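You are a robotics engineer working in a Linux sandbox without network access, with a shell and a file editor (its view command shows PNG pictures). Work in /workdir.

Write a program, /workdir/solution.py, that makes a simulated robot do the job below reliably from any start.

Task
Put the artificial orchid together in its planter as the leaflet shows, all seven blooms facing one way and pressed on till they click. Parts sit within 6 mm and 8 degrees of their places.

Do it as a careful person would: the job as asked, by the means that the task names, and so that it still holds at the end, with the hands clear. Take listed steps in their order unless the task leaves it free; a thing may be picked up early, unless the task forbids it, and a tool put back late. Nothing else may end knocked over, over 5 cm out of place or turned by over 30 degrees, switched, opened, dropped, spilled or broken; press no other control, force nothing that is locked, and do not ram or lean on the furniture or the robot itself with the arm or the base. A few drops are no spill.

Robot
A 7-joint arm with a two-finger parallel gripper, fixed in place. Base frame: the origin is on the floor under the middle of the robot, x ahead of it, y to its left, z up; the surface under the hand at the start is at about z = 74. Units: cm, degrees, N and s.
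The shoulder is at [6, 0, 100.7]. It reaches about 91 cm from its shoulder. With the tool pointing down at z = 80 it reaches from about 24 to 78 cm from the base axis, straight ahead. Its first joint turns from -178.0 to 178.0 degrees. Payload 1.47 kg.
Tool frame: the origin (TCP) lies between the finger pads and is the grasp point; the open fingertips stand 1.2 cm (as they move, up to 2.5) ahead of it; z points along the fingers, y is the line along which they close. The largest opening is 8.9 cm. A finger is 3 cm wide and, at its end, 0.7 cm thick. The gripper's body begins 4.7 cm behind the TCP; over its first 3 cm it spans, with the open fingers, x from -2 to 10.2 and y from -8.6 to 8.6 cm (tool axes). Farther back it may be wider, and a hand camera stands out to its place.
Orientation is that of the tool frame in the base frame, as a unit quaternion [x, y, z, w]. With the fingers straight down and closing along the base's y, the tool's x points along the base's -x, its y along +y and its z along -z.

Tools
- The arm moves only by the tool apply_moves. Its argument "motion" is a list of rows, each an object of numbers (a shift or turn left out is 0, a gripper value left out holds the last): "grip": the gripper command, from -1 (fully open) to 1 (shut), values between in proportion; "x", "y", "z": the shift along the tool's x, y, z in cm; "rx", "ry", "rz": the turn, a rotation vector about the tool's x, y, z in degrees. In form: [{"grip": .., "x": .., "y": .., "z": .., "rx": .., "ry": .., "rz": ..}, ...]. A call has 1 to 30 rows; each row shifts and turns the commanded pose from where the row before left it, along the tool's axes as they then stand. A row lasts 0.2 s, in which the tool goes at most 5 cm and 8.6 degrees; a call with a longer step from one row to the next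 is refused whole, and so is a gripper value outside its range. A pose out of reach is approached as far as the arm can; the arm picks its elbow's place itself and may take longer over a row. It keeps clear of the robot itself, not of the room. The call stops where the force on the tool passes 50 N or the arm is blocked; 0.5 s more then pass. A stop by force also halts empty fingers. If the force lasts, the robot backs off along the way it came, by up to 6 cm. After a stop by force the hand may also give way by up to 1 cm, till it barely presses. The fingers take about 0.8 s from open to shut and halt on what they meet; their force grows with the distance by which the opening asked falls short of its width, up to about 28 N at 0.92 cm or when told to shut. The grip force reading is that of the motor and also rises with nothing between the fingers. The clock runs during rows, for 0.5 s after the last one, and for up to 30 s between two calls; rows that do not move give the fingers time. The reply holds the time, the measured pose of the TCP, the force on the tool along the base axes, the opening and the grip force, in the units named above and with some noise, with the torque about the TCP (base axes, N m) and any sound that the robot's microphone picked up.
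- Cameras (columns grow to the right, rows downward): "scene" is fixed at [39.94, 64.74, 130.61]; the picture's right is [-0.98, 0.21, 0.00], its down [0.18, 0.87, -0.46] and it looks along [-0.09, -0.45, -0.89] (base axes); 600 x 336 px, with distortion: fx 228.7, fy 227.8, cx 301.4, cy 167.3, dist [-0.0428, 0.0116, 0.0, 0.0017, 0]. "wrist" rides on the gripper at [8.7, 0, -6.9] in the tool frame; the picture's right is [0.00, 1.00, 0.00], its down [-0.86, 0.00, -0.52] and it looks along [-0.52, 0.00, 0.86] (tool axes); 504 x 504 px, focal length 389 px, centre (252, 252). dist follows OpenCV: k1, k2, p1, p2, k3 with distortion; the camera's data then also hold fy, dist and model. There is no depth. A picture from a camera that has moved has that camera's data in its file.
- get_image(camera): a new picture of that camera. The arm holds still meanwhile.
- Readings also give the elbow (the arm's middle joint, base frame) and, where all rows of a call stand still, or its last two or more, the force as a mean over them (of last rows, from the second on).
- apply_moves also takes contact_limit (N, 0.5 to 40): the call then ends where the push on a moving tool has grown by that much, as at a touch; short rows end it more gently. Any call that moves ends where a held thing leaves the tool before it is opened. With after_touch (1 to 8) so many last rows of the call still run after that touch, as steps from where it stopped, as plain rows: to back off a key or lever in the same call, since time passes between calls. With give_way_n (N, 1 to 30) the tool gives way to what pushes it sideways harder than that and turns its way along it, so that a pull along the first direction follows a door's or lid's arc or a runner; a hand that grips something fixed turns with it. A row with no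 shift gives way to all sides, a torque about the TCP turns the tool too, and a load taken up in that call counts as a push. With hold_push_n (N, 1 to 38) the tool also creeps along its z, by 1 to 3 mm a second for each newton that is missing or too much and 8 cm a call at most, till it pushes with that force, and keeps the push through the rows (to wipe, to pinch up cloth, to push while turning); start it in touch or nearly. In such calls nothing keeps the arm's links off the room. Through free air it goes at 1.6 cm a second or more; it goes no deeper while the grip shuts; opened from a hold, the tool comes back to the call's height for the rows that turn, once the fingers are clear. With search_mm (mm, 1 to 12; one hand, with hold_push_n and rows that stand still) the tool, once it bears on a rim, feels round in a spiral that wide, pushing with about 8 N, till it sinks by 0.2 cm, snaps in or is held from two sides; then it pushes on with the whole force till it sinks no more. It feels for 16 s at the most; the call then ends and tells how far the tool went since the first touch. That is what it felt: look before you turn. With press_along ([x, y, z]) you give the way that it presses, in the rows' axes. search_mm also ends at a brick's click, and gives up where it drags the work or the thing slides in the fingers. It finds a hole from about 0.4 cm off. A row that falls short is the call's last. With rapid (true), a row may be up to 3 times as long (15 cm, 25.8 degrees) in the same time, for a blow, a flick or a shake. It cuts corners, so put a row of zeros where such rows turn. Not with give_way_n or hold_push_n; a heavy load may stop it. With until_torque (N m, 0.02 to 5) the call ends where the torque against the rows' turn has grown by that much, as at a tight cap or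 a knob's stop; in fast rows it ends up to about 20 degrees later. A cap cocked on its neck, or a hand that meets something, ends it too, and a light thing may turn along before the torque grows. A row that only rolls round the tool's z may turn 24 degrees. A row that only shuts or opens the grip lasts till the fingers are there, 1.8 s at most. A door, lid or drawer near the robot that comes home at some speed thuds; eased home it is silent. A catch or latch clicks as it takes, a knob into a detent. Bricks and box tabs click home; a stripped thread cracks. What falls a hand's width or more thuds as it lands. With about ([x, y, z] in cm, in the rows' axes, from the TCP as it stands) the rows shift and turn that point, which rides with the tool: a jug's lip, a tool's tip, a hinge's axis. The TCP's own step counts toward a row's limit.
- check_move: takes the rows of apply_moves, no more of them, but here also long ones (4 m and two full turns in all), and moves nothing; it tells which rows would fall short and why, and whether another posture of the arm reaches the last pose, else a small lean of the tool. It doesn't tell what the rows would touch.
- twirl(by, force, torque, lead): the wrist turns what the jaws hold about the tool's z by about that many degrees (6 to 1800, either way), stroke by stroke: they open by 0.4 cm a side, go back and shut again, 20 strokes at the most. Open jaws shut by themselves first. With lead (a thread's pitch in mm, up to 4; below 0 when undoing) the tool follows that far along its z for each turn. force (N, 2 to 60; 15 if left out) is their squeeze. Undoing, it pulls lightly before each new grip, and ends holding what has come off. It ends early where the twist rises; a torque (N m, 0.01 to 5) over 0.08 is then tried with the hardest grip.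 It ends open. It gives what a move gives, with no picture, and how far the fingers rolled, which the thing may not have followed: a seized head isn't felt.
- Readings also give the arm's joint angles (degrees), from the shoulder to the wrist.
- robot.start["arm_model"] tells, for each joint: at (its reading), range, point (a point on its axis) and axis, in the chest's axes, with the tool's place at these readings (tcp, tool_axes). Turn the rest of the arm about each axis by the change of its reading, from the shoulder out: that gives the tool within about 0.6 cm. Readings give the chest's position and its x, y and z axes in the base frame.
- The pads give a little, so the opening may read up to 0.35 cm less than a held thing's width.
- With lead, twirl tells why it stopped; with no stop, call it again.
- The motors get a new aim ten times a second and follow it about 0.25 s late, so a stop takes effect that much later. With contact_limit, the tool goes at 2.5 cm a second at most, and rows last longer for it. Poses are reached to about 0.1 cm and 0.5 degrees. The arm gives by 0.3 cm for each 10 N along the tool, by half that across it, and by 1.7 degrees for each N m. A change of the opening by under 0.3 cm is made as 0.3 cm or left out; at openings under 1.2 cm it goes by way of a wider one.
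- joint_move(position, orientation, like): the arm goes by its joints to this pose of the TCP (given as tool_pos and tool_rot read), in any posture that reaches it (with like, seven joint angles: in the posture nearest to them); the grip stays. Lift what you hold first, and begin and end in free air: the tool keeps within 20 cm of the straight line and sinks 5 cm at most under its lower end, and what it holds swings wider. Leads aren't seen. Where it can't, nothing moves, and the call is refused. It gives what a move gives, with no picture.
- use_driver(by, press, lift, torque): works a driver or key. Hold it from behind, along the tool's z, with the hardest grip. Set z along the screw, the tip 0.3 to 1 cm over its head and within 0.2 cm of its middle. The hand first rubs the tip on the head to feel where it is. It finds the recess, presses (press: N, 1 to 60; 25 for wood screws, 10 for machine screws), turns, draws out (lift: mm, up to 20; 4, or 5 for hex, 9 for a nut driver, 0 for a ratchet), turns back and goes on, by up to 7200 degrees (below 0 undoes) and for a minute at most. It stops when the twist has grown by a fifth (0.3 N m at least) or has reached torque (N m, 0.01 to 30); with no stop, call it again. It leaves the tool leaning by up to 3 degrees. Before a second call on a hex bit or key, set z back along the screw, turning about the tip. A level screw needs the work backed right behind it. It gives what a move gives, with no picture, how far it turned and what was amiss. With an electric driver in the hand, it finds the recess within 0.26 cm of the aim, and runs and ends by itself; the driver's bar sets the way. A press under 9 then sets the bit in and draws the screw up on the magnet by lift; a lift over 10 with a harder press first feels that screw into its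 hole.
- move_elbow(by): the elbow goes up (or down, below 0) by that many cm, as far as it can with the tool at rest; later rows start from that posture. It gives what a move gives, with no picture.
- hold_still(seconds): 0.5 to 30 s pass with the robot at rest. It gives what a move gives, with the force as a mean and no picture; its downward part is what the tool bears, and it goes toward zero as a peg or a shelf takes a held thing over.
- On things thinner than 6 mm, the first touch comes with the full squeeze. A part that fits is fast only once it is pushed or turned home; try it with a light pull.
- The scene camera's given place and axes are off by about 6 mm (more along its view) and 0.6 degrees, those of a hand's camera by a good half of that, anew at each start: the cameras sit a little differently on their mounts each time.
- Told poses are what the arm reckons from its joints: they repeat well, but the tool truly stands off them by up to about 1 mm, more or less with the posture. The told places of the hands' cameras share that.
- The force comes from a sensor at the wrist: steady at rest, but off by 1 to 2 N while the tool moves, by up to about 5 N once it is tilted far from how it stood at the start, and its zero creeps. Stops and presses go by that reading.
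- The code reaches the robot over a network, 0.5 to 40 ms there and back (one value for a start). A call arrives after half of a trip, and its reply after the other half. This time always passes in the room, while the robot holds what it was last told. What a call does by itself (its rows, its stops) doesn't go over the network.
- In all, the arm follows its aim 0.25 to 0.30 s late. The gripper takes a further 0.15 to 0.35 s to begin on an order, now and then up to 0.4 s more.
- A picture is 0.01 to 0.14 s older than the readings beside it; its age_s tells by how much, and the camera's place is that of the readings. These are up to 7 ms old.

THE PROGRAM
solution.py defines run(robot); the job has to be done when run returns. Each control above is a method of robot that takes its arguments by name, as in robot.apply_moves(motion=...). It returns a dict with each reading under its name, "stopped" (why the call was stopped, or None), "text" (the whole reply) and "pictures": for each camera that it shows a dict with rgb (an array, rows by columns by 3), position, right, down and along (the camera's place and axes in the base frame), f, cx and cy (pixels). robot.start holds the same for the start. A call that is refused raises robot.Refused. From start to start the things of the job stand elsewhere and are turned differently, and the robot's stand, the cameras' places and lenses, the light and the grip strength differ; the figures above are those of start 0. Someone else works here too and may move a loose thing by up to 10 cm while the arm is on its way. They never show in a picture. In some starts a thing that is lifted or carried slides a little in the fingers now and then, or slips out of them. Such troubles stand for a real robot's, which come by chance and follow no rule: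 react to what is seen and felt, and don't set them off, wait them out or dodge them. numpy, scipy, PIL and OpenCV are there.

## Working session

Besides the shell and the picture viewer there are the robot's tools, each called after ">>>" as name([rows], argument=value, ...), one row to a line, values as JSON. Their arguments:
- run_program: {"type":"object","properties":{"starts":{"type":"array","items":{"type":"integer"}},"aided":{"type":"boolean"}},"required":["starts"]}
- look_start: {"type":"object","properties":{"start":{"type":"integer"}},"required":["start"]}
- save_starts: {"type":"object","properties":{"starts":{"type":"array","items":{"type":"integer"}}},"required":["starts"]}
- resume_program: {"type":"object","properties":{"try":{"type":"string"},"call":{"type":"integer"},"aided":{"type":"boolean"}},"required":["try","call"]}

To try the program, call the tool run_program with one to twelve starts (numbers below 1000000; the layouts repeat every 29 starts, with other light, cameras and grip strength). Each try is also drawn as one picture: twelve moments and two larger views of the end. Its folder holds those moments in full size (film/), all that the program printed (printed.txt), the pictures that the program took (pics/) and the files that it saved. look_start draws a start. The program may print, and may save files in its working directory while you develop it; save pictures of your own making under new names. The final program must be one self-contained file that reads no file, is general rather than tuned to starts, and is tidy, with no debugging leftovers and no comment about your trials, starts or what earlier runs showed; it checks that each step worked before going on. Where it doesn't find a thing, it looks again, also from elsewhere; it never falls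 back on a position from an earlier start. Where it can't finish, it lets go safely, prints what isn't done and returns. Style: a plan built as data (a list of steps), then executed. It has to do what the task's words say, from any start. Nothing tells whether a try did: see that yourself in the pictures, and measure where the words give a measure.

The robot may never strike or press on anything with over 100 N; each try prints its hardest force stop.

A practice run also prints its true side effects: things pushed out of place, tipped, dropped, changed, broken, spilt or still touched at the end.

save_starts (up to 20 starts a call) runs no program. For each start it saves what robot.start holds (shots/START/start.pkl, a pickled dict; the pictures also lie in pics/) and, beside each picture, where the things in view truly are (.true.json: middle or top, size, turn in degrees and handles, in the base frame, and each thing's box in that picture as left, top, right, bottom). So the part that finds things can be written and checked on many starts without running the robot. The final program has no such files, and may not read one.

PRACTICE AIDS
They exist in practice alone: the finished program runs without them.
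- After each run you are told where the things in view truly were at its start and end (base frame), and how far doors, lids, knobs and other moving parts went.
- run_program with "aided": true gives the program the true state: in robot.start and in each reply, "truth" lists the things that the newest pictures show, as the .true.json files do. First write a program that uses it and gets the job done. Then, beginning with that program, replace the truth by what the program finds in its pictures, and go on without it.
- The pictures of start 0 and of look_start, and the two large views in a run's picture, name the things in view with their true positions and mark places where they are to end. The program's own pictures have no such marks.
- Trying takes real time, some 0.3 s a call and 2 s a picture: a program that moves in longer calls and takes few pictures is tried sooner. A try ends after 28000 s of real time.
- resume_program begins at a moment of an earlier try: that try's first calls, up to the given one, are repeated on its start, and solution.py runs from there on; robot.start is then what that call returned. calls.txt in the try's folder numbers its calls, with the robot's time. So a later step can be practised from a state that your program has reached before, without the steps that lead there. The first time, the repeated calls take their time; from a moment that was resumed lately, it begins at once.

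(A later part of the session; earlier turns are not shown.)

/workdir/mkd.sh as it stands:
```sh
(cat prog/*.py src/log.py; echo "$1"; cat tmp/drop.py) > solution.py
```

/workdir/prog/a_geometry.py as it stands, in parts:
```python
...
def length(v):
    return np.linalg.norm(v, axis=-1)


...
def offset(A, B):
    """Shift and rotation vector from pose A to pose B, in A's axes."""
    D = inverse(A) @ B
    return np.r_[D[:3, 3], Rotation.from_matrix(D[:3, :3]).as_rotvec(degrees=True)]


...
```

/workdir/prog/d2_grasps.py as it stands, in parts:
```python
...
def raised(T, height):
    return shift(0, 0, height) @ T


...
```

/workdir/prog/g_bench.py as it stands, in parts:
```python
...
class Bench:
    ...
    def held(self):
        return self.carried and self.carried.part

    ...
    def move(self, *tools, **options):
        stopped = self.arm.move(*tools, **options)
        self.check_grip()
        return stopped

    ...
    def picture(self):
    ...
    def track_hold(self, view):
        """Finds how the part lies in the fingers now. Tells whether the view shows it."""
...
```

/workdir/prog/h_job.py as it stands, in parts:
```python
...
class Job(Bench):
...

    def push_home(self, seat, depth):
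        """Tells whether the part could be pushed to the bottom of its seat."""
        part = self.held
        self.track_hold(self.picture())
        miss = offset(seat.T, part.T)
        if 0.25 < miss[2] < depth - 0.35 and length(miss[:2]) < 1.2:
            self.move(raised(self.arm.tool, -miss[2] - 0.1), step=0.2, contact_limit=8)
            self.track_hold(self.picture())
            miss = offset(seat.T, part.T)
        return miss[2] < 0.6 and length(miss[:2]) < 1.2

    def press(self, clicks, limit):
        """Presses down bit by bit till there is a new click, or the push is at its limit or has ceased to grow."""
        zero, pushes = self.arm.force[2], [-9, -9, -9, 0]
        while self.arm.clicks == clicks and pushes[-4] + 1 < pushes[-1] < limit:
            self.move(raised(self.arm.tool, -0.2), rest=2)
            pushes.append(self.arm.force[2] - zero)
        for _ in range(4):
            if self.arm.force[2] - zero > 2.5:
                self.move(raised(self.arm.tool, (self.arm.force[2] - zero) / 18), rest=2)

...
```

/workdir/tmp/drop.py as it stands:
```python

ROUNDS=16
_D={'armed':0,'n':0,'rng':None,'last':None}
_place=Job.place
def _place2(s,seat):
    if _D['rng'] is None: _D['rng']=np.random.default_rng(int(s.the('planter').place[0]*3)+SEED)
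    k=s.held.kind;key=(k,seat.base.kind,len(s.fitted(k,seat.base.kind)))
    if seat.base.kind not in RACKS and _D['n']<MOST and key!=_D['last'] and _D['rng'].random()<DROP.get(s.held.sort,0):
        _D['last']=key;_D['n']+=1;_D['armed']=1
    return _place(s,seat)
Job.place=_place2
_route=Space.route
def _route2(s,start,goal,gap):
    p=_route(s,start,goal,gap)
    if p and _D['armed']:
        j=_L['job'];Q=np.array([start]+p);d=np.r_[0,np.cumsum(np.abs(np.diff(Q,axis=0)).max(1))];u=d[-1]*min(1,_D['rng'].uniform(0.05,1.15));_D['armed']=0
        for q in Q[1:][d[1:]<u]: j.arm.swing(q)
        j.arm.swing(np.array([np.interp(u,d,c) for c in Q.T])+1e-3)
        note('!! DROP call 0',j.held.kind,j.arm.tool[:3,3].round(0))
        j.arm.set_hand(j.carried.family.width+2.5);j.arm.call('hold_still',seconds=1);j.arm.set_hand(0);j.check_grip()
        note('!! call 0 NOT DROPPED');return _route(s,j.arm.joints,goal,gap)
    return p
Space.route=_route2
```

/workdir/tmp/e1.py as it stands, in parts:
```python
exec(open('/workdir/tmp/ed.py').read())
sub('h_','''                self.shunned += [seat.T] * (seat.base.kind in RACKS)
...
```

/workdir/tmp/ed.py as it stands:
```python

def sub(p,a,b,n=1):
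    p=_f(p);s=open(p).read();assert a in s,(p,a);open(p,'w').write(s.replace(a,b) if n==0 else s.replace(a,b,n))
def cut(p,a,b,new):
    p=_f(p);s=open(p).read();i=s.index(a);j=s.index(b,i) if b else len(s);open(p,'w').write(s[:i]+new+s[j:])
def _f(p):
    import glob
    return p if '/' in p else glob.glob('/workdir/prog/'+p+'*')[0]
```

>>> run_program(starts=[56,77,82,83,84,80], aided=true)

```text
start 56: the program ran to its end; ended at 1188 s after 822 calls; force stops 0; side effects: none; picture: runs/045_start56/film.png
truly, at the start (base frame, cm): stone planter middle [54.0, 41.3, 77.5], turned 72.0 degrees; moss block middle [44.5, 24.4, 76.0], turned 138.0 degrees; long leaf middle [41.4, 63.0, 75.3], turned -145.0 degrees; long leaf middle [34.7, 42.1, 75.3], turned -126.0 degrees; short leaf middle [11.6, 47.4, 73.9], turned 107.0 degrees; short leaf middle [15.8, 65.7, 75.2], turned 29.0 degrees; short flower spike middle [77.8, 24.2, 82.7], turned -30.0 degrees; tall flower spike middle [80.3, 29.2, 86.7], turned -30.0 degrees; orchid bloom middle [60.6, 29.2, 78.5], turned -46.0 degrees; orchid bloom middle [65.3, 24.3, 78.5], turned -46.0 degrees; orchid bloom middle [70.0, 19.4, 78.5], turned -46.0 degrees; orchid bloom middle [74.8, 14.5, 78.5], turned -46.0 degrees; orchid bloom middle [58.1, 22.0, 78.5], turned -46.0 degrees; orchid bloom middle [62.8, 17.1, 78.5], turned -46.0 degrees; orchid bloom middle [67.5, 12.2, 78.5], turned -46.0 degrees; bloom peg block middle [65.2, 19.4, 75.9], turned -46.0 degrees
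truly, at the end (base frame, cm): stone planter middle [44.5, 31.9, 77.5], turned 72.0 degrees; moss block middle [44.5, 31.9, 80.4], turned 72.0 degrees; long leaf middle [40.5, 19.9, 84.2], turned -108.0 degrees; long leaf middle [48.5, 43.9, 84.2], turned 72.0 degrees; short leaf middle [39.3, 33.6, 84.2], turned 162.0 degrees; short leaf middle [49.6, 30.2, 84.2], turned -18.0 degrees; short flower spike middle [48.0, 42.4, 88.2], turned -108.0 degrees; tall flower spike middle [41.8, 23.9, 92.2], turned -108.0 degrees; orchid bloom middle [48.0, 43.1, 97.2], turned -108.0 degrees; orchid bloom middle [39.4, 17.4, 102.6], turned -109.0 degrees; orchid bloom middle [42.7, 27.3, 105.0], turned -108.0 degrees; orchid bloom middle [41.0, 22.2, 105.0], turned -109.0 degrees; orchid bloom middle [49.6, 48.0, 95.3], turned -109.0 degrees; orchid bloom middle [46.3, 38.1, 97.3], turned -108.0 degrees; orchid bloom middle [44.4, 32.4, 103.0], turned -109.0 degrees; leaf block middle [31.1, 58.7, 75.5], turned -45.0 degrees
The orchid is put together.

start 77: the program ran to its end; ended at 1000 s after 709 calls; force stops 0; side effects: none; picture: runs/045_start77/film.png
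truly, at the start (base frame, cm): stone planter middle [46.9, 28.8, 77.5], turned -43.0 degrees; moss block middle [38.8, 20.3, 76.0], turned -36.0 degrees; long leaf middle [39.0, 64.4, 75.3], turned 159.0 degrees; long leaf middle [19.9, 51.9, 78.7], turned 158.0 degrees; short leaf middle [19.0, 44.3, 78.8], turned 158.0 degrees; short leaf middle [48.6, 42.7, 75.2], turned -167.0 degrees; short flower spike middle [77.7, 13.8, 82.7], turned -45.0 degrees; tall flower spike middle [81.4, 17.9, 86.7], turned -45.0 degrees; orchid bloom middle [62.3, 17.7, 78.5], turned -64.0 degrees; orchid bloom middle [65.3, 11.6, 78.5], turned -64.0 degrees; orchid bloom middle [68.3, 5.5, 78.5], turned -64.0 degrees; orchid bloom middle [71.3, -0.6, 78.5], turned -64.0 degrees; orchid bloom middle [57.7, 11.6, 78.5], turned -64.0 degrees; orchid bloom middle [60.7, 5.5, 78.5], turned -64.0 degrees; orchid bloom middle [63.7, -0.6, 78.5], turned -64.0 degrees; leaf block middle [22.3, 46.9, 75.5], turned -22.0 degrees
truly, at the end (base frame, cm): stone planter middle [39.9, 32.3, 77.5], turned -44.0 degrees; moss block middle [39.9, 32.3, 80.4], turned 136.0 degrees; long leaf middle [49.0, 23.6, 84.2], turned -44.0 degrees; long leaf middle [30.8, 41.0, 84.2], turned 136.0 degrees; short leaf middle [36.1, 28.4, 84.2], turned -134.0 degrees; short leaf middle [43.6, 36.2, 84.2], turned 46.0 degrees; short flower spike middle [31.9, 39.9, 88.2], turned -44.0 degrees; tall flower spike middle [45.9, 26.4, 92.2], turned -44.0 degrees; orchid bloom middle [39.3, 32.4, 103.0], turned -43.0 degrees; orchid bloom middle [50.8, 21.4, 102.6], turned -44.0 degrees; orchid bloom middle [43.3, 28.6, 105.0], turned -44.0 degrees; orchid bloom middle [47.1, 25.0, 105.0], turned -44.0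 degrees; orchid bloom middle [27.5, 43.7, 95.3], turned -43.0 degrees; orchid bloom middle [35.1, 36.5, 97.3], turned -43.0 degrees; orchid bloom middle [31.2, 40.2, 97.2], turned -43.0 degrees; bloom peg block middle [63.6, 7.1, 75.9], turned -64.0 degrees
The orchid is put together.

start 82: the program ran to its end; ended at 1154 s after 770 calls; force stops 0; side effects: none; picture: runs/045_start82/film.png
truly, at the start (base frame, cm): stone planter middle [55.5, 1.1, 77.5], turned 18.0 degrees; moss block middle [34.3, 2.3, 76.0], turned -60.0 degrees; long leaf middle [63.8, 16.2, 75.3], turned 48.0 degrees; long leaf middle [53.2, 38.8, 75.3], turned -176.0 degrees; short leaf middle [51.1, 21.4, 75.2], turned 9.0 degrees; short leaf middle [40.7, 18.2, 75.2], turned 130.0 degrees; short flower spike middle [55.7, -26.7, 82.7], turned -99.0 degrees; tall flower spike middle [61.2, -27.3, 86.7], turned -99.0 degrees; orchid bloom middle [44.9, -14.4, 78.5], turned -93.0 degrees; orchid bloom middle [44.5, -21.2, 78.5], turned -93.0 degrees; orchid bloom middle [44.1, -28.0, 78.5], turned -93.0 degrees; orchid bloom middle [43.8, -34.7, 78.5], turned -93.0 degrees; orchid bloom middle [37.9, -17.4, 78.5], turned -93.0 degrees; orchid bloom middle [37.5, -24.2, 78.5], turned -93.0 degrees; orchid bloom middle [37.2, -31.0, 78.5], turned -93.0 degrees; leaf block middle [43.3, 33.1, 75.5], turned -91.0 degrees
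truly, at the end (base frame, cm): stone planter middle [55.5, 1.1, 77.5], turned 18.0 degrees; moss block middle [55.5, 1.1, 80.4], turned -162.0 degrees; long leaf middle [67.5, 5.0, 84.2], turned 18.0 degrees; long leaf middle [43.5, -2.8, 84.2], turned -162.0 degrees; short leaf middle [57.2, -4.1, 84.2], turned -72.0 degrees; short leaf middle [53.9, 6.3, 84.2], turned 108.0 degrees; short flower spike middle [66.0, 4.6, 88.2], turned -162.0 degrees; tall flower spike middle [47.4, -1.3, 92.2], turned -162.0 degrees; orchid bloom middle [55.8, 1.9, 103.0], turned -162.0 degrees; orchid bloom middle [40.6, -3.1, 102.6], turned -161.0 degrees; orchid bloom middle [50.6, 0.2, 104.9], turned -162.0 degrees; orchid bloom middle [45.5, -1.4, 105.0], turned -161.0 degrees; orchid bloom middle [61.5, 3.4, 97.3], turned -162.0 degrees; orchid bloom middle [66.6, 5.0, 97.2], turned -162.0 degrees; orchid bloom middle [71.5, 6.6, 95.3], turned -162.0 degrees; leaf block middle [43.7, 33.5, 75.5], turned -92.0 degrees
The orchid is put together.

start 83: the program ran to its end; ended at 992 s after 699 calls; force stops 0; side effects: none; picture: runs/045_start83/film.png
truly, at the start (base frame, cm): stone planter middle [46.6, 3.9, 77.5], turned -93.0 degrees; moss block middle [31.1, 4.0, 76.0], turned -158.0 degrees; long leaf middle [62.1, 10.1, 76.5], turned -95.0 degrees; long leaf middle [47.2, 33.6, 78.7], turned 90.0 degrees; short leaf middle [37.8, 42.0, 75.2], turned -120.0 degrees; short leaf middle [59.8, 30.4, 75.2], turned 117.0 degrees; short flower spike middle [54.4, -26.0, 82.7], turned -92.0 degrees; tall flower spike middle [59.9, -25.9, 86.7], turned -92.0 degrees; orchid bloom middle [34.7, -12.9, 78.5], turned -75.0 degrees; orchid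 bloom middle [36.5, -19.5, 78.5], turned -75.0 degrees; orchid bloom middle [38.2, -26.0, 78.5], turned -75.0 degrees; orchid bloom middle [40.0, -32.6, 78.5], turned -75.0 degrees; orchid bloom middle [29.0, -18.0, 78.5], turned -75.0 degrees; orchid bloom middle [30.8, -24.5, 78.5], turned -75.0 degrees; orchid bloom middle [32.6, -31.1, 78.5], turned -75.0 degrees; bloom peg block middle [34.0, -23.7, 75.9], turned -75.0 degrees
truly, at the end (base frame, cm): stone planter middle [46.6, 3.9, 77.5], turned -93.0 degrees; moss block middle [46.6, 3.9, 80.4], turned -93.0 degrees; long leaf middle [45.9, -8.7, 84.2], turned -93.0 degrees; long leaf middle [47.3, 16.5, 84.2], turned 87.0 degrees; short leaf middle [41.2, 4.1, 84.2], turned 177.0 degrees; short leaf middle [52.0, 3.6, 84.2], turned -3.0 degrees; short flower spike middle [47.2, 14.9, 88.2], turned -93.0 degrees; tall flower spike middle [46.1, -4.6, 92.2], turned -93.0 degrees; orchid bloom middle [46.7, 10.3, 97.3], turned -93.0 degrees; orchid bloom middle [47.3, 20.7, 95.3], turned -92.0 degrees; orchid bloom middle [46.1, -1.1, 105.0], turned -94.0 degrees; orchid bloom middle [45.8, -6.4, 105.0], turned -94.0 degrees; orchid bloom middle [47.0, 15.6, 97.2], turned -92.0 degrees; orchid bloom middle [46.4, 4.4, 103.0], turned -93.0 degrees; orchid bloom middle [45.6, -11.5, 102.6], turned -94.0 degrees
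The orchid is put together.

start 84: the program ran to its end; ended at 1126 s after 760 calls; force stops 0; side effects: none; picture: runs/045_start84/film.png
truly, at the start (base frame, cm): stone planter middle [54.3, 3.3, 77.5], turned 67.0 degrees; moss block middle [35.3, 4.5, 76.0], turned 177.0 degrees; long leaf middle [31.3, 23.3, 75.3], turned -156.0 degrees; long leaf middle [60.1, 37.4, 78.7], turned 92.0 degrees; short leaf middle [44.3, 18.8, 75.2], turned 115.0 degrees; short leaf middle [41.9, 37.0, 75.2], turned 91.0 degrees; short flower spike middle [53.7, -25.4, 82.7], turned -89.0 degrees; tall flower spike middle [59.3, -24.9, 86.7], turned -89.0 degrees; orchid bloom middle [44.0, -12.9, 78.5], turned -95.0 degrees; orchid bloom middle [43.4, -19.6, 78.5], turned -95.0 degrees; orchid bloom middle [42.8, -26.4, 78.5], turned -95.0 degrees; orchid bloom middle [42.1, -33.2, 78.5], turned -95.0 degrees; orchid bloom middle [36.9, -15.6, 78.5], turned -95.0 degrees; orchid bloom middle [36.3, -22.4, 78.5], turned -95.0 degrees; orchid bloom middle [35.7, -29.2, 78.5], turned -95.0 degrees; bloom peg block middle [39.6, -22.7, 75.9], turned -95.0 degrees
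truly, at the end (base frame, cm): stone planter middle [55.9, 9.4, 77.5], turned 66.0 degrees; moss block middle [55.9, 9.4, 80.4], turned -114.0 degrees; long leaf middle [50.9, -2.1, 84.2], turned -114.0 degrees; long leaf middle [61.0, 21.0, 84.2], turned 66.0 degrees; short leaf middle [50.9, 11.6, 84.2], turned 156.0 degrees; short leaf middle [60.9, 7.2, 84.2], turned -24.0 degrees; short flower spike middle [60.3, 19.6, 88.2], turned -114.0 degrees; tall flower spike middle [52.4, 1.8, 92.2], turned -114.0 degrees; orchid bloom middle [62.4, 25.0, 95.3], turned -113.0 degrees; orchid bloom middle [49.3, -4.5, 102.6], turned -114.0 degrees; orchid bloom middle [53.5, 5.1, 105.0], turned -114.0 degrees; orchid bloom middle [51.3, 0.2, 105.0], turned -113.0 degrees; orchid bloom middle [58.2, 15.4, 97.3], turned -113.0 degrees; orchid bloom middle [60.3, 20.3, 97.2], turned -114.0 degrees; orchid bloom middle [55.7, 10.1, 103.0], turned -114.0 degrees; spike block middle [56.4, -23.4, 75.5], turned -89.0 degrees
Looking again: the long leaf slipped out of the hand.
The orchid is put together.

start 80: the program ran to its end; ended at 1152 s after 797 calls; force stops 0; side effects: none; picture: runs/045_start80/film.png
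truly, at the start (base frame, cm): stone planter middle [47.7, 36.6, 77.5], turned -140.0 degrees; moss block middle [49.0, 22.3, 76.0], turned -132.0 degrees; long leaf middle [37.0, 70.6, 75.3], turned -85.0 degrees; long leaf middle [43.5, 48.4, 75.3], turned -147.0 degrees; short leaf middle [35.2, 24.8, 75.2], turned -68.0 degrees; short leaf middle [16.2, 51.1, 75.2], turned -91.0 degrees; short flower spike middle [70.7, 15.8, 82.7], turned -41.0 degrees; tall flower spike middle [74.1, 20.2, 86.7], turned -41.0 degrees; orchid bloom middle [58.0, 16.9, 78.5], turned -47.0 degrees; orchid bloom middle [62.6, 11.9, 78.5], turned -47.0 degrees; orchid bloom middle [67.3, 7.0, 78.5], turned -47.0 degrees; orchid bloom middle [72.0, 2.0, 78.5], turned -47.0 degrees; orchid bloom middle [55.4, 9.7, 78.5], turned -47.0 degrees; orchid bloom middle [60.0, 4.8, 78.5], turned -47.0 degrees; orchid bloom middle [64.7, -0.2, 78.5], turned -47.0 degrees; leaf block middle [23.7, 48.9, 75.5], turned -47.0 degrees
truly, at the end (base frame, cm): stone planter middle [47.7, 26.3, 77.5], turned -129.0 degrees; moss block middle [47.7, 26.3, 80.4], turned -129.0 degrees; long leaf middle [55.7, 36.1, 84.2], turned 51.0 degrees; long leaf middle [39.8, 16.5, 84.2], turned -129.0 degrees; short leaf middle [52.0, 22.9, 84.2], turned -39.0 degrees; short leaf middle [43.5, 29.8, 84.2], turned 141.0 degrees; short flower spike middle [54.7, 34.9, 88.2], turned -129.0 degrees; tall flower spike middle [42.4, 19.8, 92.2], turned -129.0 degrees; orchid bloom middle [41.1, 18.5, 105.0], turned -129.0 degrees; orchid bloom middle [54.9, 35.6, 97.2], turned -129.0 degrees; orchid bloom middle [37.8, 14.5, 102.6], turned -129.0 degrees; orchid bloom middle [44.4, 22.6, 105.0], turned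 -129.0 degrees; orchid bloom middle [51.5, 31.5, 97.3], turned -129.0 degrees; orchid bloom middle [58.1, 39.6, 95.3], turned -131.0 degrees; orchid bloom middle [47.9, 26.8, 103.0], turned -130.0 degrees; bloom peg block middle [62.2, 7.1, 75.9], turned -46.0 degrees
The orchid is put together.
```

```bash
cd /workdir && python tmp/sum.py 045 b
```

```text
== 045_start56
1187.6  END cpu 162 14
== 045_start77
1000.0  END cpu 140 14
== 045_start80
424 short leaf faces0 46/72>moss c147: w0.91 R R t-0.14 S(0.03 0.01 0°)
1152.3  END cpu 201 14
== 045_start82
428 short leaf faces0 13/67>leaf rack c157: w1.0 t-2.4 f24s(0.0 none) t-0.12 t-2.28 f24s(0.06 none) S(0.26 0.03 2°)
1154.1  END cpu 176 14
== 045_start83
991.7  END cpu 171 14
== 045_start84
208 long leaf faces0 9/66>moss c108: w0.92 {stopped in row 6: the held thing left the tool; the commande} !the long leaf slipped out of the hand@221
282 long leaf faces0 9/66>moss c125: w0.92 R R t-2.38 f24s(0.02 none) S(0.39 0.25 4°)
1125.5  END cpu 188 14
```

View /workdir/runs/045_start56/film.png

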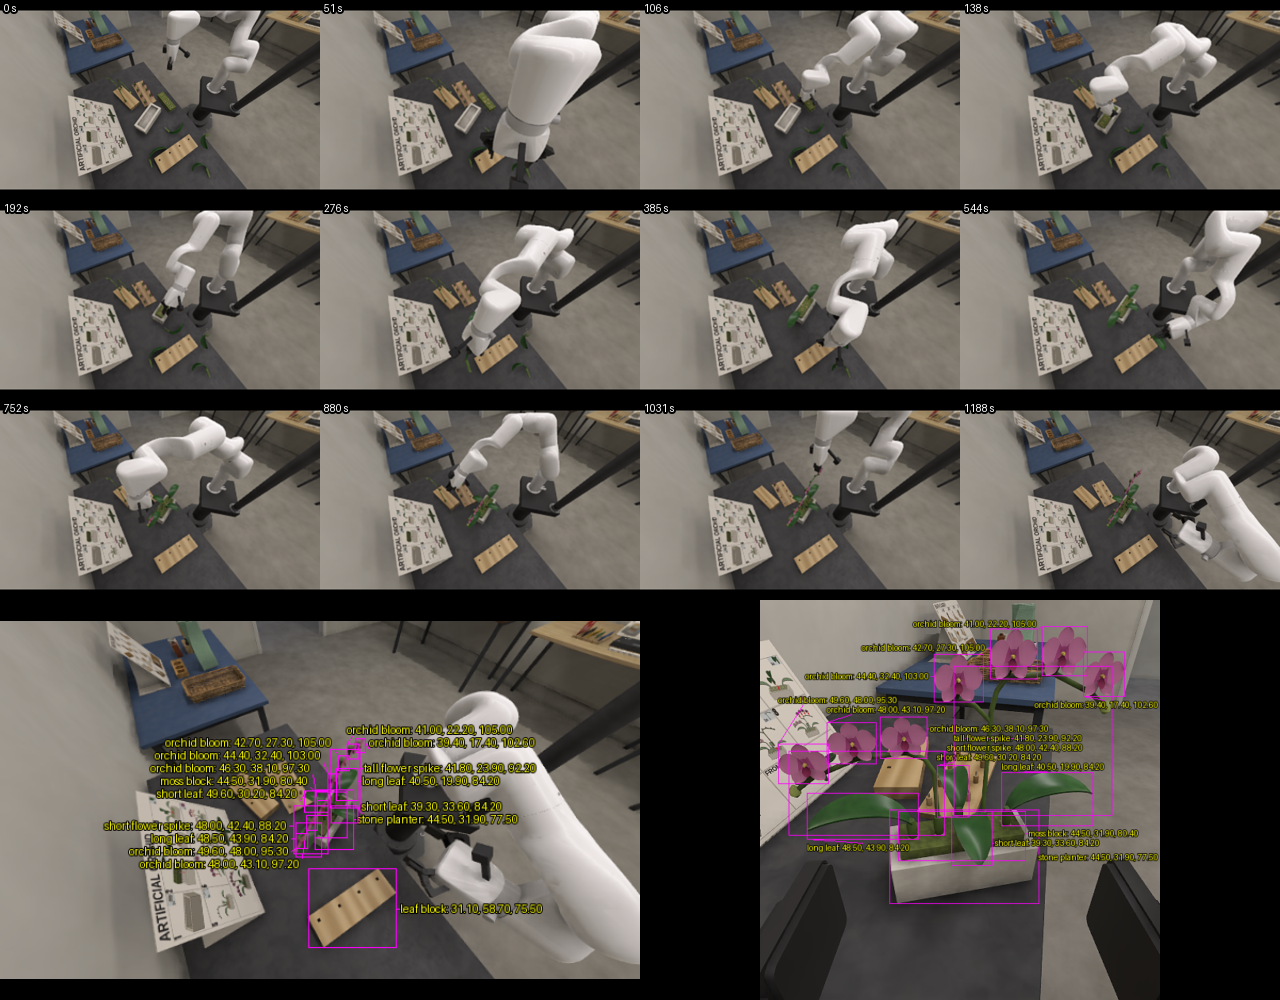

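```bash
cd /workdir && awk '$1>=428 && $1<=560' runs/045_start82/log.txt | cut -c1-210 | head -50; echo; awk '$1>=282 && $1<=370' runs/045_start84/log.txt | cut -c1-210 | head -40
```

```text
 438.5     #54 track short leaf True (0.99, 198) [-0.01  0.02 -0.04] [-1.   0.1 -0.5] err [-0.  -0.2  0. ]
 441.7      move 4 left [ 0.   -0.01  0.01] F [-0.2 -1.3  0.1] w 2.25 
 441.7      shut w 1.0 F [-0.2, -1.9, 2.2]
 445.7     #55 track_hold short leaf True ((0.17, 161), (0.99, 166), 53) [0.07 0.28 0.68] [10.1  1.3  6.3] err [ 0.1 -0.1 -0. ]
 445.7    plan short leaf[46.9,22.8,79.9] [1] -> None 
 445.7     plan short leaf[46.9,22.8,79.9] [16] -> <short leaf[46.9,22.8,79.9] faces0 lean 12/77 seat:leaf rack[-11.1,-2.0,0.0]90 cost 35> 
 445.7    plan_over_rack short leaf[46.9,22.8,79.9] [1] -> <short leaf[46.9,22.8,79.9] faces0 lean 12/77 seat:leaf rack[-11.1,-2.0,0.0]90 cost 86> 
 445.7   choose short leaf [1] -> <short leaf[46.9,22.8,79.9] faces0 lean 12/77 seat:leaf rack[-11.1,-2.0,0.0]90 cost 86> 
 445.7   place seat:leaf rack[-11.1,-2.0,0.0]90
 456.3     #56 track_hold short leaf True ((0.95, 168), (0.94, 165), 53) [-0. -0. -0.] [0. 0. 0.] err [ 0.1 -0.1  0.1]
 456.3     #56 track leaf rack True (1.0, 73) [-0.01  0.02  0.02] [-0.   0.   0.1] err [ 0.  -0.1  0. ]
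 461.7     #57 track_hold short leaf True ((0.96, 168), (0.96, 167), 53) [-0. -0. -0.] [0. 0. 0.] err [ 0.1 -0.   0. ]
 461.7     #57 track leaf rack True (1.0, 155) [-0.01 -0.   -0.01] [ 0. -0.  0.] err [-0.  -0.1  0. ]
 468.0     #58 track_hold short leaf True ((0.93, 168), (0.92, 166), 53) [-0. -0. -0.] [0. 0. 0.] err [ 0.1 -0.1  0.1]
 468.0     #58 track leaf rack True (1.0, 222) [0. 0. 0.] [-0. -0. -0.] err [-0.  -0.1  0. ]
 472.6      move 2 left [-0.04 -0.02 -2.4 ] F [-0.2 -1.2  1.6] w 1.0 STOP
 496.6      feel 24s ['[0.14, 0.02, 0.0]']
 497.6      #59 track_hold short leaf True ((0.82, 153), (0.94, 157), 53) [ 0.93 -0.83 -0.05] [-1.3  5.9 -0.6] err [ 1.  -0.8 -0.5]
 497.6    push_home seat:leaf rack[-11.1,-2.0,0.0]90 2.27 -> False (2s)
 505.3     #60 track_hold short leaf True ((0.83, 173), (0.95, 170), 53) [-0.93  0.96  0.14] [ 2.1 -6.9  2.3] err [ 0.  -0.1  0.1]
 505.3     #60 track leaf rack True (1.0, 84) [ 0.27  0.13 -0.02] [ 0.   0.  -0.1] err [-0.  -0.1 -0. ]
 511.4     #61 track_hold short leaf True ((0.95, 169), (0.92, 169), 53) [-0. -0. -0.] [0. 0. 0.] err [ 0.  -0.1  0.1]
 511.4     #61 track leaf rack True (1.0, 158) [0.01 0.01 0.01] [-0. -0. -0.] err [-0.  -0.1 -0. ]
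 517.2      move 2 left [ 0.02 -0.02 -0.12] F [-0.3 -1.2  1.2] w 0.95 STOP
 518.2      #62 track_hold short leaf True ((0.92, 156), (0.95, 150), 53) [ 1.27 -1.32  0.05] [-3.6  9.3 -2.5] err [ 1.4 -1.1 -0.5]
 518.2    push_home seat:leaf rack[-11.1,-2.0,0.0]90 2.27 -> False 
 525.6     #63 track_hold short leaf True ((0.84, 167), (0.95, 172), 53) [-1.23  1.15  0.22] [ 3.2 -8.5  2.3] err [ 0.1 -0.1 -0. ]
 525.6     #63 track leaf rack True (1.0, 83) [-0.    0.02  0.  ] [0.  0.  0.1] err [-0.  -0.1 -0. ]
 531.7     #64 track_hold short leaf True ((0.94, 171), (0.89, 171), 53) [-0. -0. -0.] [0. 0. 0.] err [ 0.1 -0.1  0.1]
 531.7     #64 track leaf rack True (1.0, 160) [ 0.   -0.    0.02] [ 0.  -0.  -0.1] err [-0.  -0.1  0. ]
 535.6      move 2 left [-0.01  0.03 -2.28] F [-0.4 -1.1  0.9] w 0.95 STOP
 559.3      feel 24s ['[0.24, 0.13, 0.06]']

 297.6     #41 track long leaf True (1.0, 230) [-0.02 -0.13  0.03] [-0.   0.5  0.2] err [-0.  -0.1  0.1]
 300.8      move 4 left [0.04 0.03 0.05] F [0.3 0.1 0. ] w 2.24 
 300.8      shut w 0.92 F [0.2, 0.1, 0.0]
 305.0     #42 track_hold long leaf True ((0.16, 175), (0.99, 175), 61) [-0.3   0.2   0.47] [-10.2   2.   -6.9] err [-0.  -0.1 -0. ]
 305.0    plan long leaf[33.6,31.4,80.0] [1] -> <long leaf[33.6,31.4,80.0] faces0 lean 9/76 seat:moss[-6.6,0.0,0.0]180 cost 59> 
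 305.0   choose long leaf [1] -> <long leaf[33.6,31.4,80.0] faces0 lean 9/76 seat:moss[-6.6,0.0,0.0]180 cost 59> 
 305.0   place seat:moss[-6.6,0.0,0.0]180
 309.3     REFUSED joint_move it found no way there; nothing [ 66. -12. -16. 160.  58. -38.  61.]
 309.3     REFUSED joint_move it found no way there; nothing [ 69. -14. -17. 163.  66. -52.  47.]
 317.0     #43 track_hold long leaf True ((0.66, 175), (0.97, 177), 61) [ 0.12 -0.31 -0.1 ] [ 0.3 -2.4 -4. ] err [-0.1 -0.1  0. ]
 317.0     #43 track moss True (0.89, 62) [-0.11 -0.01  0.  ] [ 0.1 -0.   0.1] err [-0.1  0.   0. ]
 322.0     #44 track_hold long leaf True ((0.96, 177), (0.97, 175), 61) [ 0.01 -0.   -0.01] [-0. -0. -0.] err [-0.1 -0.1  0.1]
 322.0     #44 track moss True (0.92, 91) [-0. -0.  0.] [0. 0. 0.] err [-0.1  0.   0. ]
 327.8     #45 track_hold long leaf True ((0.96, 176), (0.97, 179), 61) [-0.01 -0.01  0.01] [-0.2  0.1 -0.1] err [-0. -0.  0.]
 327.8     #45 track moss True (0.91, 151) [-0.02 -0.04 -0.01] [-0.  0. -0.] err [-0.1 -0.   0. ]
 331.8      move 2 left [ 0.01 -0.01 -2.38] F [0.3 0.4 0.1] w 0.87 STOP
 355.4      feel 24s ['[0.1, -0.16, 0.02]']
 356.4      #46 track_hold long leaf True ((0.76, 164), (0.98, 162), 61) [ 0.27 -0.13  0.15] [ 0.8  2.4 -1. ] err [ 0.2 -0.2 -0.1]
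 356.4    push_home seat:moss[-6.6,0.0,0.0]180 2.27 -> True 
 356.4    release seat:moss[-6.6,0.0,0.0]180
 356.4       SEATED long leaf faces moss [-0.1   0.38  0.25  0.65  3.06  1.64]
 361.9      #47 track long leaf True (1.0, 231) [ 0.08 -0.05  0.02] [-0.9  1.2  0.2] err [-0.1 -0.   0.1]
 361.9  fit_parts short leaf moss 2
 361.9    examine short leaf[40.8,32.8,75.9]
```

```bash
cd /workdir && python - <<'E'
exec(open('tmp/ed.py').read())
cut('h',"    def push_home(","    def press(",'''    def push_home(self, seat, depth):
        """Tells whether the part could be pushed to the bottom of its seat."""
        def rise():
            self.track_hold(self.picture())
            miss = offset(seat.T, self.held.T)
            return miss[2] if length(miss[:2]) < 2.2 and length(miss[3:]) < 15 else np.inf
        height = rise()
        if 0.25 < height < depth - 0.35:
            self.move(raised(self.arm.tool, -height - 0.1), step=0.2, contact_limit=8)
            height = rise()
        return height < 0.6

''')
E
sh mkd.sh "DROP={'spike':.8};MOST=2;SEED=1"; cat prog/d1*.py prog/d2*.py
```

```text
# ---------------------------------------------------------------- keeping clear
FAR = 6.0


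def ball_room(things, centres, radii):
    """The least gap, up to FAR, between the things and each set of balls; centres is (sets, balls, 3)."""
    least = np.full(len(centres), FAR)
    middles = centres.mean(1)
    sizes = (length(centres - middles[:, None]) + radii).max(1, initial=0)
    for thing in things:
        near = thing.distance(middles) - sizes < least
        gaps = thing.distance(centres[near].reshape(-1, 3)).reshape(-1, len(radii)) - radii
        least[near] = np.minimum(least[near], gaps.min(1))
    return least


def hand_room(things, tools, width):
    """The least gap between the things and the hand at each of the tool poses."""
    balls = np.r_[hand_balls(round(width, 1), True), ARM_BALLS[-3:, 1:]]
    finger = balls[:, 3] < 0.6
    return np.minimum(*(ball_room(things, apply(tools, group[:, :3]), group[:, 3])
                        for group in (balls[finger], balls[~finger])))


def arm_centres(frames):
    links = frames[:, ARM_BALLS[:, 0].astype(int)]
    return np.einsum('nkij,kj->nki', links[..., :3, :3], ARM_BALLS[:, 1:4]) + links[..., :3, 3]


class Space:
    """The free space for the arm with the hand at one opening, perhaps holding a part."""

    def __init__(self, things, width, load=None):
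        self.things, self.hand = list(things), hand_balls(round(width, 1))
        if load is not None:
            self.hand = np.r_[self.hand, np.insert(thin_out(load, 1.0), 3, 0.5, 1)]

    def arm_room(self, q):
        """The least gap between the arm's links and the things, or the robot itself."""
        frames = link_frames(q)
        arm, radii = arm_centres(frames), ARM_BALLS[:, 4]
        hand = apply(frames[:, 6], self.hand[:, :3])
        base = np.broadcast_to(BASE_BALLS[:, :3], (len(arm), len(BASE_BALLS), 3))
        inner, inner_radii = np.concatenate([base, arm[:, :12]], 1), np.r_[BASE_BALLS[:, 3], radii[:12]]
        to_hand = length(hand[:, :, None] - inner[:, None]) - self.hand[:, 3:] - inner_radii
        to_wrist = length(arm[:, 11:, None] - inner[:, None, :9]) - radii[11:, None] - inner_radii[:9]
        own = np.minimum(to_hand.min((1, 2)), to_wrist.min((1, 2)))
        return np.minimum(ball_room(self.things, arm[:, :-3], radii[:-3]), np.where(own < 1, own - 1, 99))

    def tool_room(self, tools):
        balls = np.r_[self.hand, ARM_BALLS[-3:, 1:]]
        return ball_room(self.things, apply(np.asarray(tools), balls[:, :3]), balls[:, 3])

    def room(self, q):
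        return np.minimum(self.arm_room(q), self.tool_room(link_frames(q)[:, 6]))

    def stances(self, T, near, ways=(), keep=6, step=6.0, travel_weight=1.0):
        """The best clear postures for tool pose T, with costs; the tool can go on by each shift in ways."""
        q = postures(T, step)
        if len(q):
            q = q[limit_room(q) > 4]
        if not len(q):
            return q, np.zeros(0)
        cost = awkwardness(q) + travel_weight * travel(q, near)
        order = np.argsort(cost)[:40]
        q, cost = q[order], cost[order]
        ok = self.arm_room(q) > 1.5
        end = q
        for way in ways:
            passed = follow(end, way)
            end = passed[-1]
            ok &= (limit_room(passed).min(0) > 4) & (self.arm_room(end) > 1.0)
            ok &= np.abs(np.diff(passed, axis=0)).max((0, 2)) < 12
            cost = cost + awkwardness(end)
        order = np.flatnonzero(ok)[np.argsort(cost[ok])][:keep]
        return q[order], cost[order]

    def route(self, start, goal, gap):
        """Postures that lead from start to goal in straight joint moves, or None.

        They keep the gap to all things, except near the ends, from where the room has to grow.
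        """
        ends = np.array([start, goal])
        end_tools, end_room = link_frames(ends)[:, 6], self.room(ends)
        steepest, corners = angle(end_tools[:, :3, 2], -Z).max() + 35, np.array([3 * X, -3 * X, 3 * Y, -3 * Y])

        def clear(a, b):
            q = a + np.linspace(0, 1, 2 + int(np.abs(b - a).sum() / 4))[:, None] * (b - a)
            tools = link_frames(q)[:, 6]
            away = length(apply(tools, corners)[:, None] - apply(end_tools, corners)).max(-1)
            need = np.minimum(gap, (np.minimum(0.2 * gap * end_room, end_room - 0.1) + 0.04 * gap * away).min(1))
            return angle(tools[:, :3, 2], -Z).max() < steepest and all(
                (self.room(q[part]) >= need[part]).all() for part in (np.s_[::5], np.s_[:]))

        if clear(start, goal):
            return [goal]
        stops = np.array([stop for q, T in zip(ends, end_tools)
                          for way in (Z, unit(Z - T[:3, 2]), -T[:3, 2], unit(Z + unit((SHOULDER - T[:3, 3]) * (1, 1, 0))))
                          for stop in follow(q, 32 * way, 4)[[1, 2, 4, 6, 8], 0]])
        random, nodes, verdicts = np.random.default_rng(0), ends, {}
        for spread in (0, 15, 25, 50, 80):
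            mix, (a, b) = random.random((100, 1)), stops[random.integers(len(stops), size=(2, 100))]
            extra = a * mix + b * (1 - mix) + random.normal(0, spread, a.shape) if spread else stops
            extra = extra[(limit_room(extra) > 4) & (angle(link_frames(extra)[:, 6, :3, 2], -Z) < steepest)]
            extra = extra[self.room(extra) > 0.8 * gap]
            nodes = np.r_[nodes, extra[np.argsort(awkwardness(extra))][:24 if spread else 40]]
            path = lazy_search(nodes, clear, verdicts)
            if path:
                return path
        return None


def travel(a, b):
    """A cost for going from one posture to another."""
    change = np.abs(np.asarray(a) - b)
    return 0.7 * change.max(-1) + 0.1 * change.sum(-1)


def lazy_search(nodes, clear, verdicts, patience=200):
    """The cheapest chain from node 0 to node 1; links are tested only when they are about to be used."""
    cost = travel(nodes[:, None], nodes[None]) + 25
    queue, done, tests = [(0, 0, [0])], set(), 0
    while queue and tests < patience:
        _, spent, chain = heapq.heappop(queue)
        here = chain[-1]
        if here in done:
            continue
        if len(chain) > 1:
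            link = tuple(sorted(chain[-2:]))
            if link not in verdicts:
                verdicts[link] = clear(*nodes[list(link)])
                tests += 1
            if not verdicts[link]:
                continue
        if here == 1:
            return list(nodes[chain[1:]])
        done.add(here)
        for i in set(range(len(nodes))) - done:
            total = spent + cost[here, i]
            heapq.heappush(queue, (total + (cost[i, 1] if i != 1 else 0), total, chain + [i]))
    return None


# ---------------------------------------------------------------- grasps
class Grasps:
    """Tool poses in a part's frame, with the part's width there, the opening to come with, and a cost for each.

    A hand that comes askew by so many degrees rocks the part into line as it shuts.
    """

    def __init__(self, name, shape, width, play, options, askew=0):
        self.name, self.width, self.opening = name, width, width + play
        pads = shift(0, 0, fingertip(width) - 0.9)
        self.skew = pads @ turn(X, askew) @ inverse(pads)
        poses, costs = (np.array(a) for a in zip(*options))
        poses, costs = np.concatenate([poses, poses @ turn(Z, 180)]), np.tile(costs, 2) + 3 * abs(askew)
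        own = [Thing('own', np.eye(4), shape)]
        room = np.min([hand_room(own, backed(poses @ self.skew, back), self.opening) for back in (0, 1, 2.5)], 0)
        ok = (room > 0.18) & (hand_room(own, poses, width + 0.3) > 0.03)
        self.poses, self.costs = poses[ok], (costs + tightness(room, 0.4))[ok]


def tightness(room, ample=0.9):
    return 60 * np.maximum(0, ample - room)


def pinch(point, approach, closing, width, across, depth):
    """The tool pose that has the point between the pads, so far off their middle and so far behind their tips."""
    return frame(approach, closing, point) @ shift(-across, 0, depth - fingertip(width))


def pad_contact(G, points, width):
    """Which of the points lie between the pads."""
    x, _, z = apply(inverse(G), points).T
    return (np.abs(x) < 1.3) & (z < fingertip(width) - 0.25) & (z > fingertip(width) - 3.2)


def round_grasps(low, high, width, azimuths, elevations, enough):
    """Grasps across a stretch of the z axis; they cost more the less of it lies between the pads."""
    axis, options = np.outer(np.arange(low + 0.05, high, 0.1), Z), []
    for azimuth, elevation in grid(azimuths, elevations):
        turned = turn(Z, azimuth) @ turn(Y, -elevation)
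        for across, depth in grid(np.arange(-1.5, 1.6, 0.5), (0.1, 0.5, 1.1)):
            G = pinch(axis.mean(0), -turned[:3, 0], turned[:3, 1], width, across, depth)
            contact = 0.1 * pad_contact(G, axis, width).sum()
            if contact > enough / 2 and pad_contact(G @ shift(0, 0, -0.15), axis, width).sum() > 3:
                options.append((G, 40 * max(0, 1 - contact / enough)))
    return options


def leaf_grasps(shape):
    widest = shape.halves.argmax()
    edges = shape.rib[widest] + shape.fold * shape.halves[widest] * shape.normals[widest]
    width = 2 * shape.halves[widest]
    by_edges = [(pinch(edges, turn(Y, lean)[:3, :3] @ -Z, Y, width, across, depth),
                 0.15 * abs(lean) + 10 * abs(across) + 10 * abs(depth - 1.1))
                for lean, across, depth in grid(range(-180, 180, 15), (-0.5, 0, 0.5), (0.6, 1.1))]
    by_faces = []
    for i, side, lean in itertools.product(range(3, 13), (1, -1), range(-75, 76, 15)):
        out = unit(side * Y + shape.fold * shape.normals[i])
        normal = np.cross(out, np.cross(shape.normals[i], out))
        middle = shape.rib[i] + 0.5 * shape.halves[i] * out - 0.15 * normal
        by_faces.append((pinch(middle, turn(normal, lean)[:3, :3] @ -out, normal, 0.9, 0, 0.4 * shape.halves[i]),
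                         70 + 0.6 * abs(lean) + 2 * max(0, abs(lean) - 45) + 30 * max(0, i - 10)))
    by_collar = round_grasps(0, 2, 2 * COLLAR, range(0, 360, 15), range(-60, 76, 15), 1.6)
    by_peg = round_grasps(-PEG, -0.2, 0.8, range(0, 360, 90), range(-90, 31, 15), 1.6)
    return [Grasps('edges', shape, width, 1.6, by_edges), Grasps('faces', shape, 0.9, 1.3, by_faces),
            Grasps('collar', shape, 2 * COLLAR, 1.0, [(G, cost + 70) for G, cost in by_collar]),
            Grasps('peg', shape, 0.8, 1.2, [(G, cost + 90) for G, cost in by_peg]),
            *(Grasps('faces', shape, 0.9, 2.4, by_faces, askew) for askew in (20, -20, 36, -36))]


def spike_grasps(shape):
    top = shape.stem[1, 2]
    line = np.concatenate([np.linspace(a, b, round(10 * length(b - a))) for a, b in zip(shape.stem, shape.stem[1:])])
    by_bend = []
    for lean, across, drop in grid(range(-90, 31, 15), np.arange(-1.2, 1.3, 0.4), np.arange(-2, 3, 0.5)):
        G = pinch((top - drop) * Z, turn(Y, lean)[:3, :3] @ -Z, Y, 0.56, across, 0.5)
        held = line[pad_contact(G, line, 0.56)]
        if len(held) > 15:
            by_bend.append((G, 0.2 * abs(lean) + max(0, 35 - len(held)) + 3 * abs(drop - 0.5)))
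    by_stem = [(G, cost + 60) for z in (4.5, 7.5) for G, cost in
               round_grasps(z - 1.5, z + 1.5, 0.56, range(0, 360, 30), range(-45, 61, 15), 2.6)]
    return [Grasps('bend', shape, 0.56, 1.6, by_bend), Grasps('stem', shape, 0.56, 1.2, by_stem)]


def bloom_grasps(shape):
    by_cap = []
    for lean, across, depth in grid(range(-90, 16, 15), np.arange(-1, 1.1, 0.2), (0.3, 0.6, 0.9)):
        G = pinch(1.1 * Z, turn(Y, lean)[:3, :3] @ -Z, Y, 2 * CAP, across, depth)
        contact = 0.1 * pad_contact(G, np.outer(np.arange(0.05, 1.75, 0.1), Z), 2 * CAP).sum()
        if contact > 0.7:
            by_cap.append((G, 0.6 * abs(lean) + 25 * max(0, 1.1 - contact) + 10 * abs(across)))
    by_petals, petals = [], np.concatenate(shape.coloured['pink']) - PETALS
    for roll in (0, 38, -38, 70, -70, 90):
        closing = turn(X, roll)[:3, :3] @ Y
        along = petals @ closing
        tips = [PETALS + petals[side * along > (side * along).max() - 0.1] for side in (1, -1)]
        middle = PETALS + closing * (along.max() + along.min()) / 2
        for lean, across, depth in grid(range(-105, 106, 15), np.arange(-1, 1.1, 0.5), (0.4, 0.7, 1.0, 1.4, 1.9)):
            G = pinch(middle, turn(closing, lean)[:3, :3] @ -X, closing, 4.7, across, depth)
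            if all(pad_contact(G, tip, 4.7).any() for tip in tips):
                by_petals.append((G, 100 + 15 * abs(across) + 40 * max(0, 1.2 - depth)))
    return [Grasps('cap', shape, 2 * CAP, 1.3, by_cap), Grasps('petals', shape, 4.7, 1.3, by_petals)]


def moss_grasps(shape):
    options = [(pinch((x, 0, 0), turn(Y, lean)[:3, :3] @ -Z, Y, 5.6, 0, 1.2), 12 * abs(x) + abs(lean))
               for x, lean in grid(range(-4, 5), (0, -15, 15))]
    return [Grasps('sides', shape, 5.6, play, options) for play in (1.8, 0.9)]


@functools.lru_cache(None)
def grasps_of(kind):
    makers = {'leaf': leaf_grasps, 'spike': spike_grasps, 'bloom': bloom_grasps, 'moss': moss_grasps}
    return makers[kind.split()[-1]](SHAPES[kind])


STANDOFF = {'moss': 5.0, 'leaf': 4.5, 'spike': 4.5, 'bloom': 3.0}


def raised(T, height):
    return shift(0, 0, height) @ T


def backed(T, distance):
    return T @ shift(0, 0, -distance)


def clearance_costs(things, tools, opening, standoff):
    """Costs for having the hand at each of the tool poses, and for leaving them upwards or backwards."""
    lean = angle(tools[:, :3, 2], -Z)
    room = np.where((lean < 97) & (stretch(tools) < 64.6), FAR, 0)
    for move, share in [(backed, 0)] + list(itertools.product((backed, raised), (0.3, 0.6, 1))):
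        ok = room > 0.15
        room[ok] = np.minimum(room[ok], hand_room(things, move(tools[ok], share * standoff), opening))
    return np.where(room > 0.15, tightness(room) + 0.2 * lean + 0.6 * np.maximum(0, lean - 60), np.inf)


def lift_room(part, others):
    """The least gap between the other things and a part that is raised to its standoff."""
    points = apply(part.T, thin_out(part.shape.skin, 0.6))
    heights = np.arange(0, STANDOFF[part.sort] + 0.6, 0.5)[:, None, None]
    return ball_room([t for t in others if t.kind != 'room'], points + heights * Z, np.zeros(len(points))).min()


def blindness(shape, poses, width):
    """Costs for grasps from which the camera has a poor view of an upright part and its foot."""
    cameras, foot = poses @ MOUNT, shape.hull[:, 2].min() * Z
    eyes = cameras[:, :3, 3]
    lines = eyes[:, None] - (eyes - 4 * unit(eyes))[:, None] * np.linspace(0, 1, 30)[:, None]
    behind_part = shape.distance(lines.reshape(-1, 3)).reshape(len(eyes), 30).min(1) < 0.25
    in_hand = apply(np.linalg.inv(poses), np.r_[[foot], spread_out(shape.skin, 24)])
    seen = apply(inverse(MOUNT), in_hand)
    shown = (np.abs(seen[..., :2]).max(-1) < 0.6 * seen[..., 2]) & (seen[..., 2] > 6)
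    shown &= ~finger_boxes(width).crosses(MOUNT[:3, 3], in_hand.reshape(-1, 3)).reshape(shown.shape)
    return (30 * behind_part + 150 * ~shown[:, 0] + 400 * np.maximum(0, 0.55 - shown.mean(1))
            + 3 * np.maximum(0, angle(foot - eyes, -Z) - 50) + 2 * np.maximum(0, angle(seen[:, 0], Z) - 22))


def pick_ways(tool, standoff):
    """Where the tool waits before a pick, and its shifts from there."""
    return backed(tool, standoff), [standoff * tool[:3, 2], standoff * Z]


def place_ways(tool, standoff):
    return raised(tool, standoff), [-standoff * Z, -standoff * tool[:3, 2]]


class Transfer:
    """A way to take a part and set it on a seat."""

    def __init__(self, part, family, grasp, seat, cost):
        self.part, self.family, self.seat, self.cost = part, family, seat, cost
        self.planned = self.grasp = grasp
        self.attempts, self.blind = 0, False  # blind: the camera does not see the foot of the spike that is held


def cheapest(transfers):
    return min(filter(None, transfers), key=lambda transfer: transfer.cost, default=None)


def plan_transfer(part, seats, others, near, held=None):
    """The best way to take the part to one of the seats, or None. held is the transfer under way, if any."""
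    standoff, space, known, best = STANDOFF[part.sort], Space(others, 4), {}, None

    def reach_cost(tool, ways):
        key = (ways, tuple((tool[:3, :3] * 10).round().flat), tuple((tool[:3, 3] / 1.5).round()))
        if key not in known:
            start, shifts = ways(tool, standoff)
            known[key] = 0.5 * min(space.stances(start, near, shifts, travel_weight=0.1)[1], default=np.inf)
        return known[key]

    for family in [held.family] if held else grasps_of(part.kind):
        if not seats or (seats[0].base.sort == 'spike' and family.name != 'cap'):
            continue
        poses, costs = held.grasp[None] if held else family.poses, np.zeros(1)
        if not held:
            if best and best.cost < family.costs.min() + 60:
                continue
            costs = family.costs + clearance_costs(others, part.T @ poses @ family.skew, family.opening, standoff)
            for missed in part.missed:
                costs = costs + 100 * (np.abs(poses - missed)[:, :3, :3].max((1, 2)) < 0.2)
            poses, costs = poses[np.isfinite(costs)], costs[np.isfinite(costs)]
        if not len(poses):
            continue
        if seats[0].base.kind != 'room':
            costs = costs + blindness(part.shape, poses, family.width)
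        if seats[0].base.sort == 'spike':
            costs = costs + 250 * ((poses @ MOUNT)[:, 0, 3] < 0)  # the way a bloom faces hardly shows from behind
        options, budget = [], len(known) + 250
        for seat in seats:
            total = costs + clearance_costs(others, seat.T @ poses, family.opening, standoff)
            options += [Transfer(part, family, poses[i], seat, total[i]) for i in np.flatnonzero(np.isfinite(total))]
        for option in sorted(options, key=lambda option: option.cost):
            if (best and option.cost > best.cost - 10) or len(known) > budget:
                break
            option.cost += 0 if held else reach_cost(part.T @ option.grasp @ family.skew, pick_ways)
            if np.isfinite(option.cost):
                option.cost += reach_cost(option.seat.T @ option.grasp, place_ways)
            if option.cost < (best.cost if best else np.inf):
                best, budget = option, min(budget, len(known) + 40)
    return best
```

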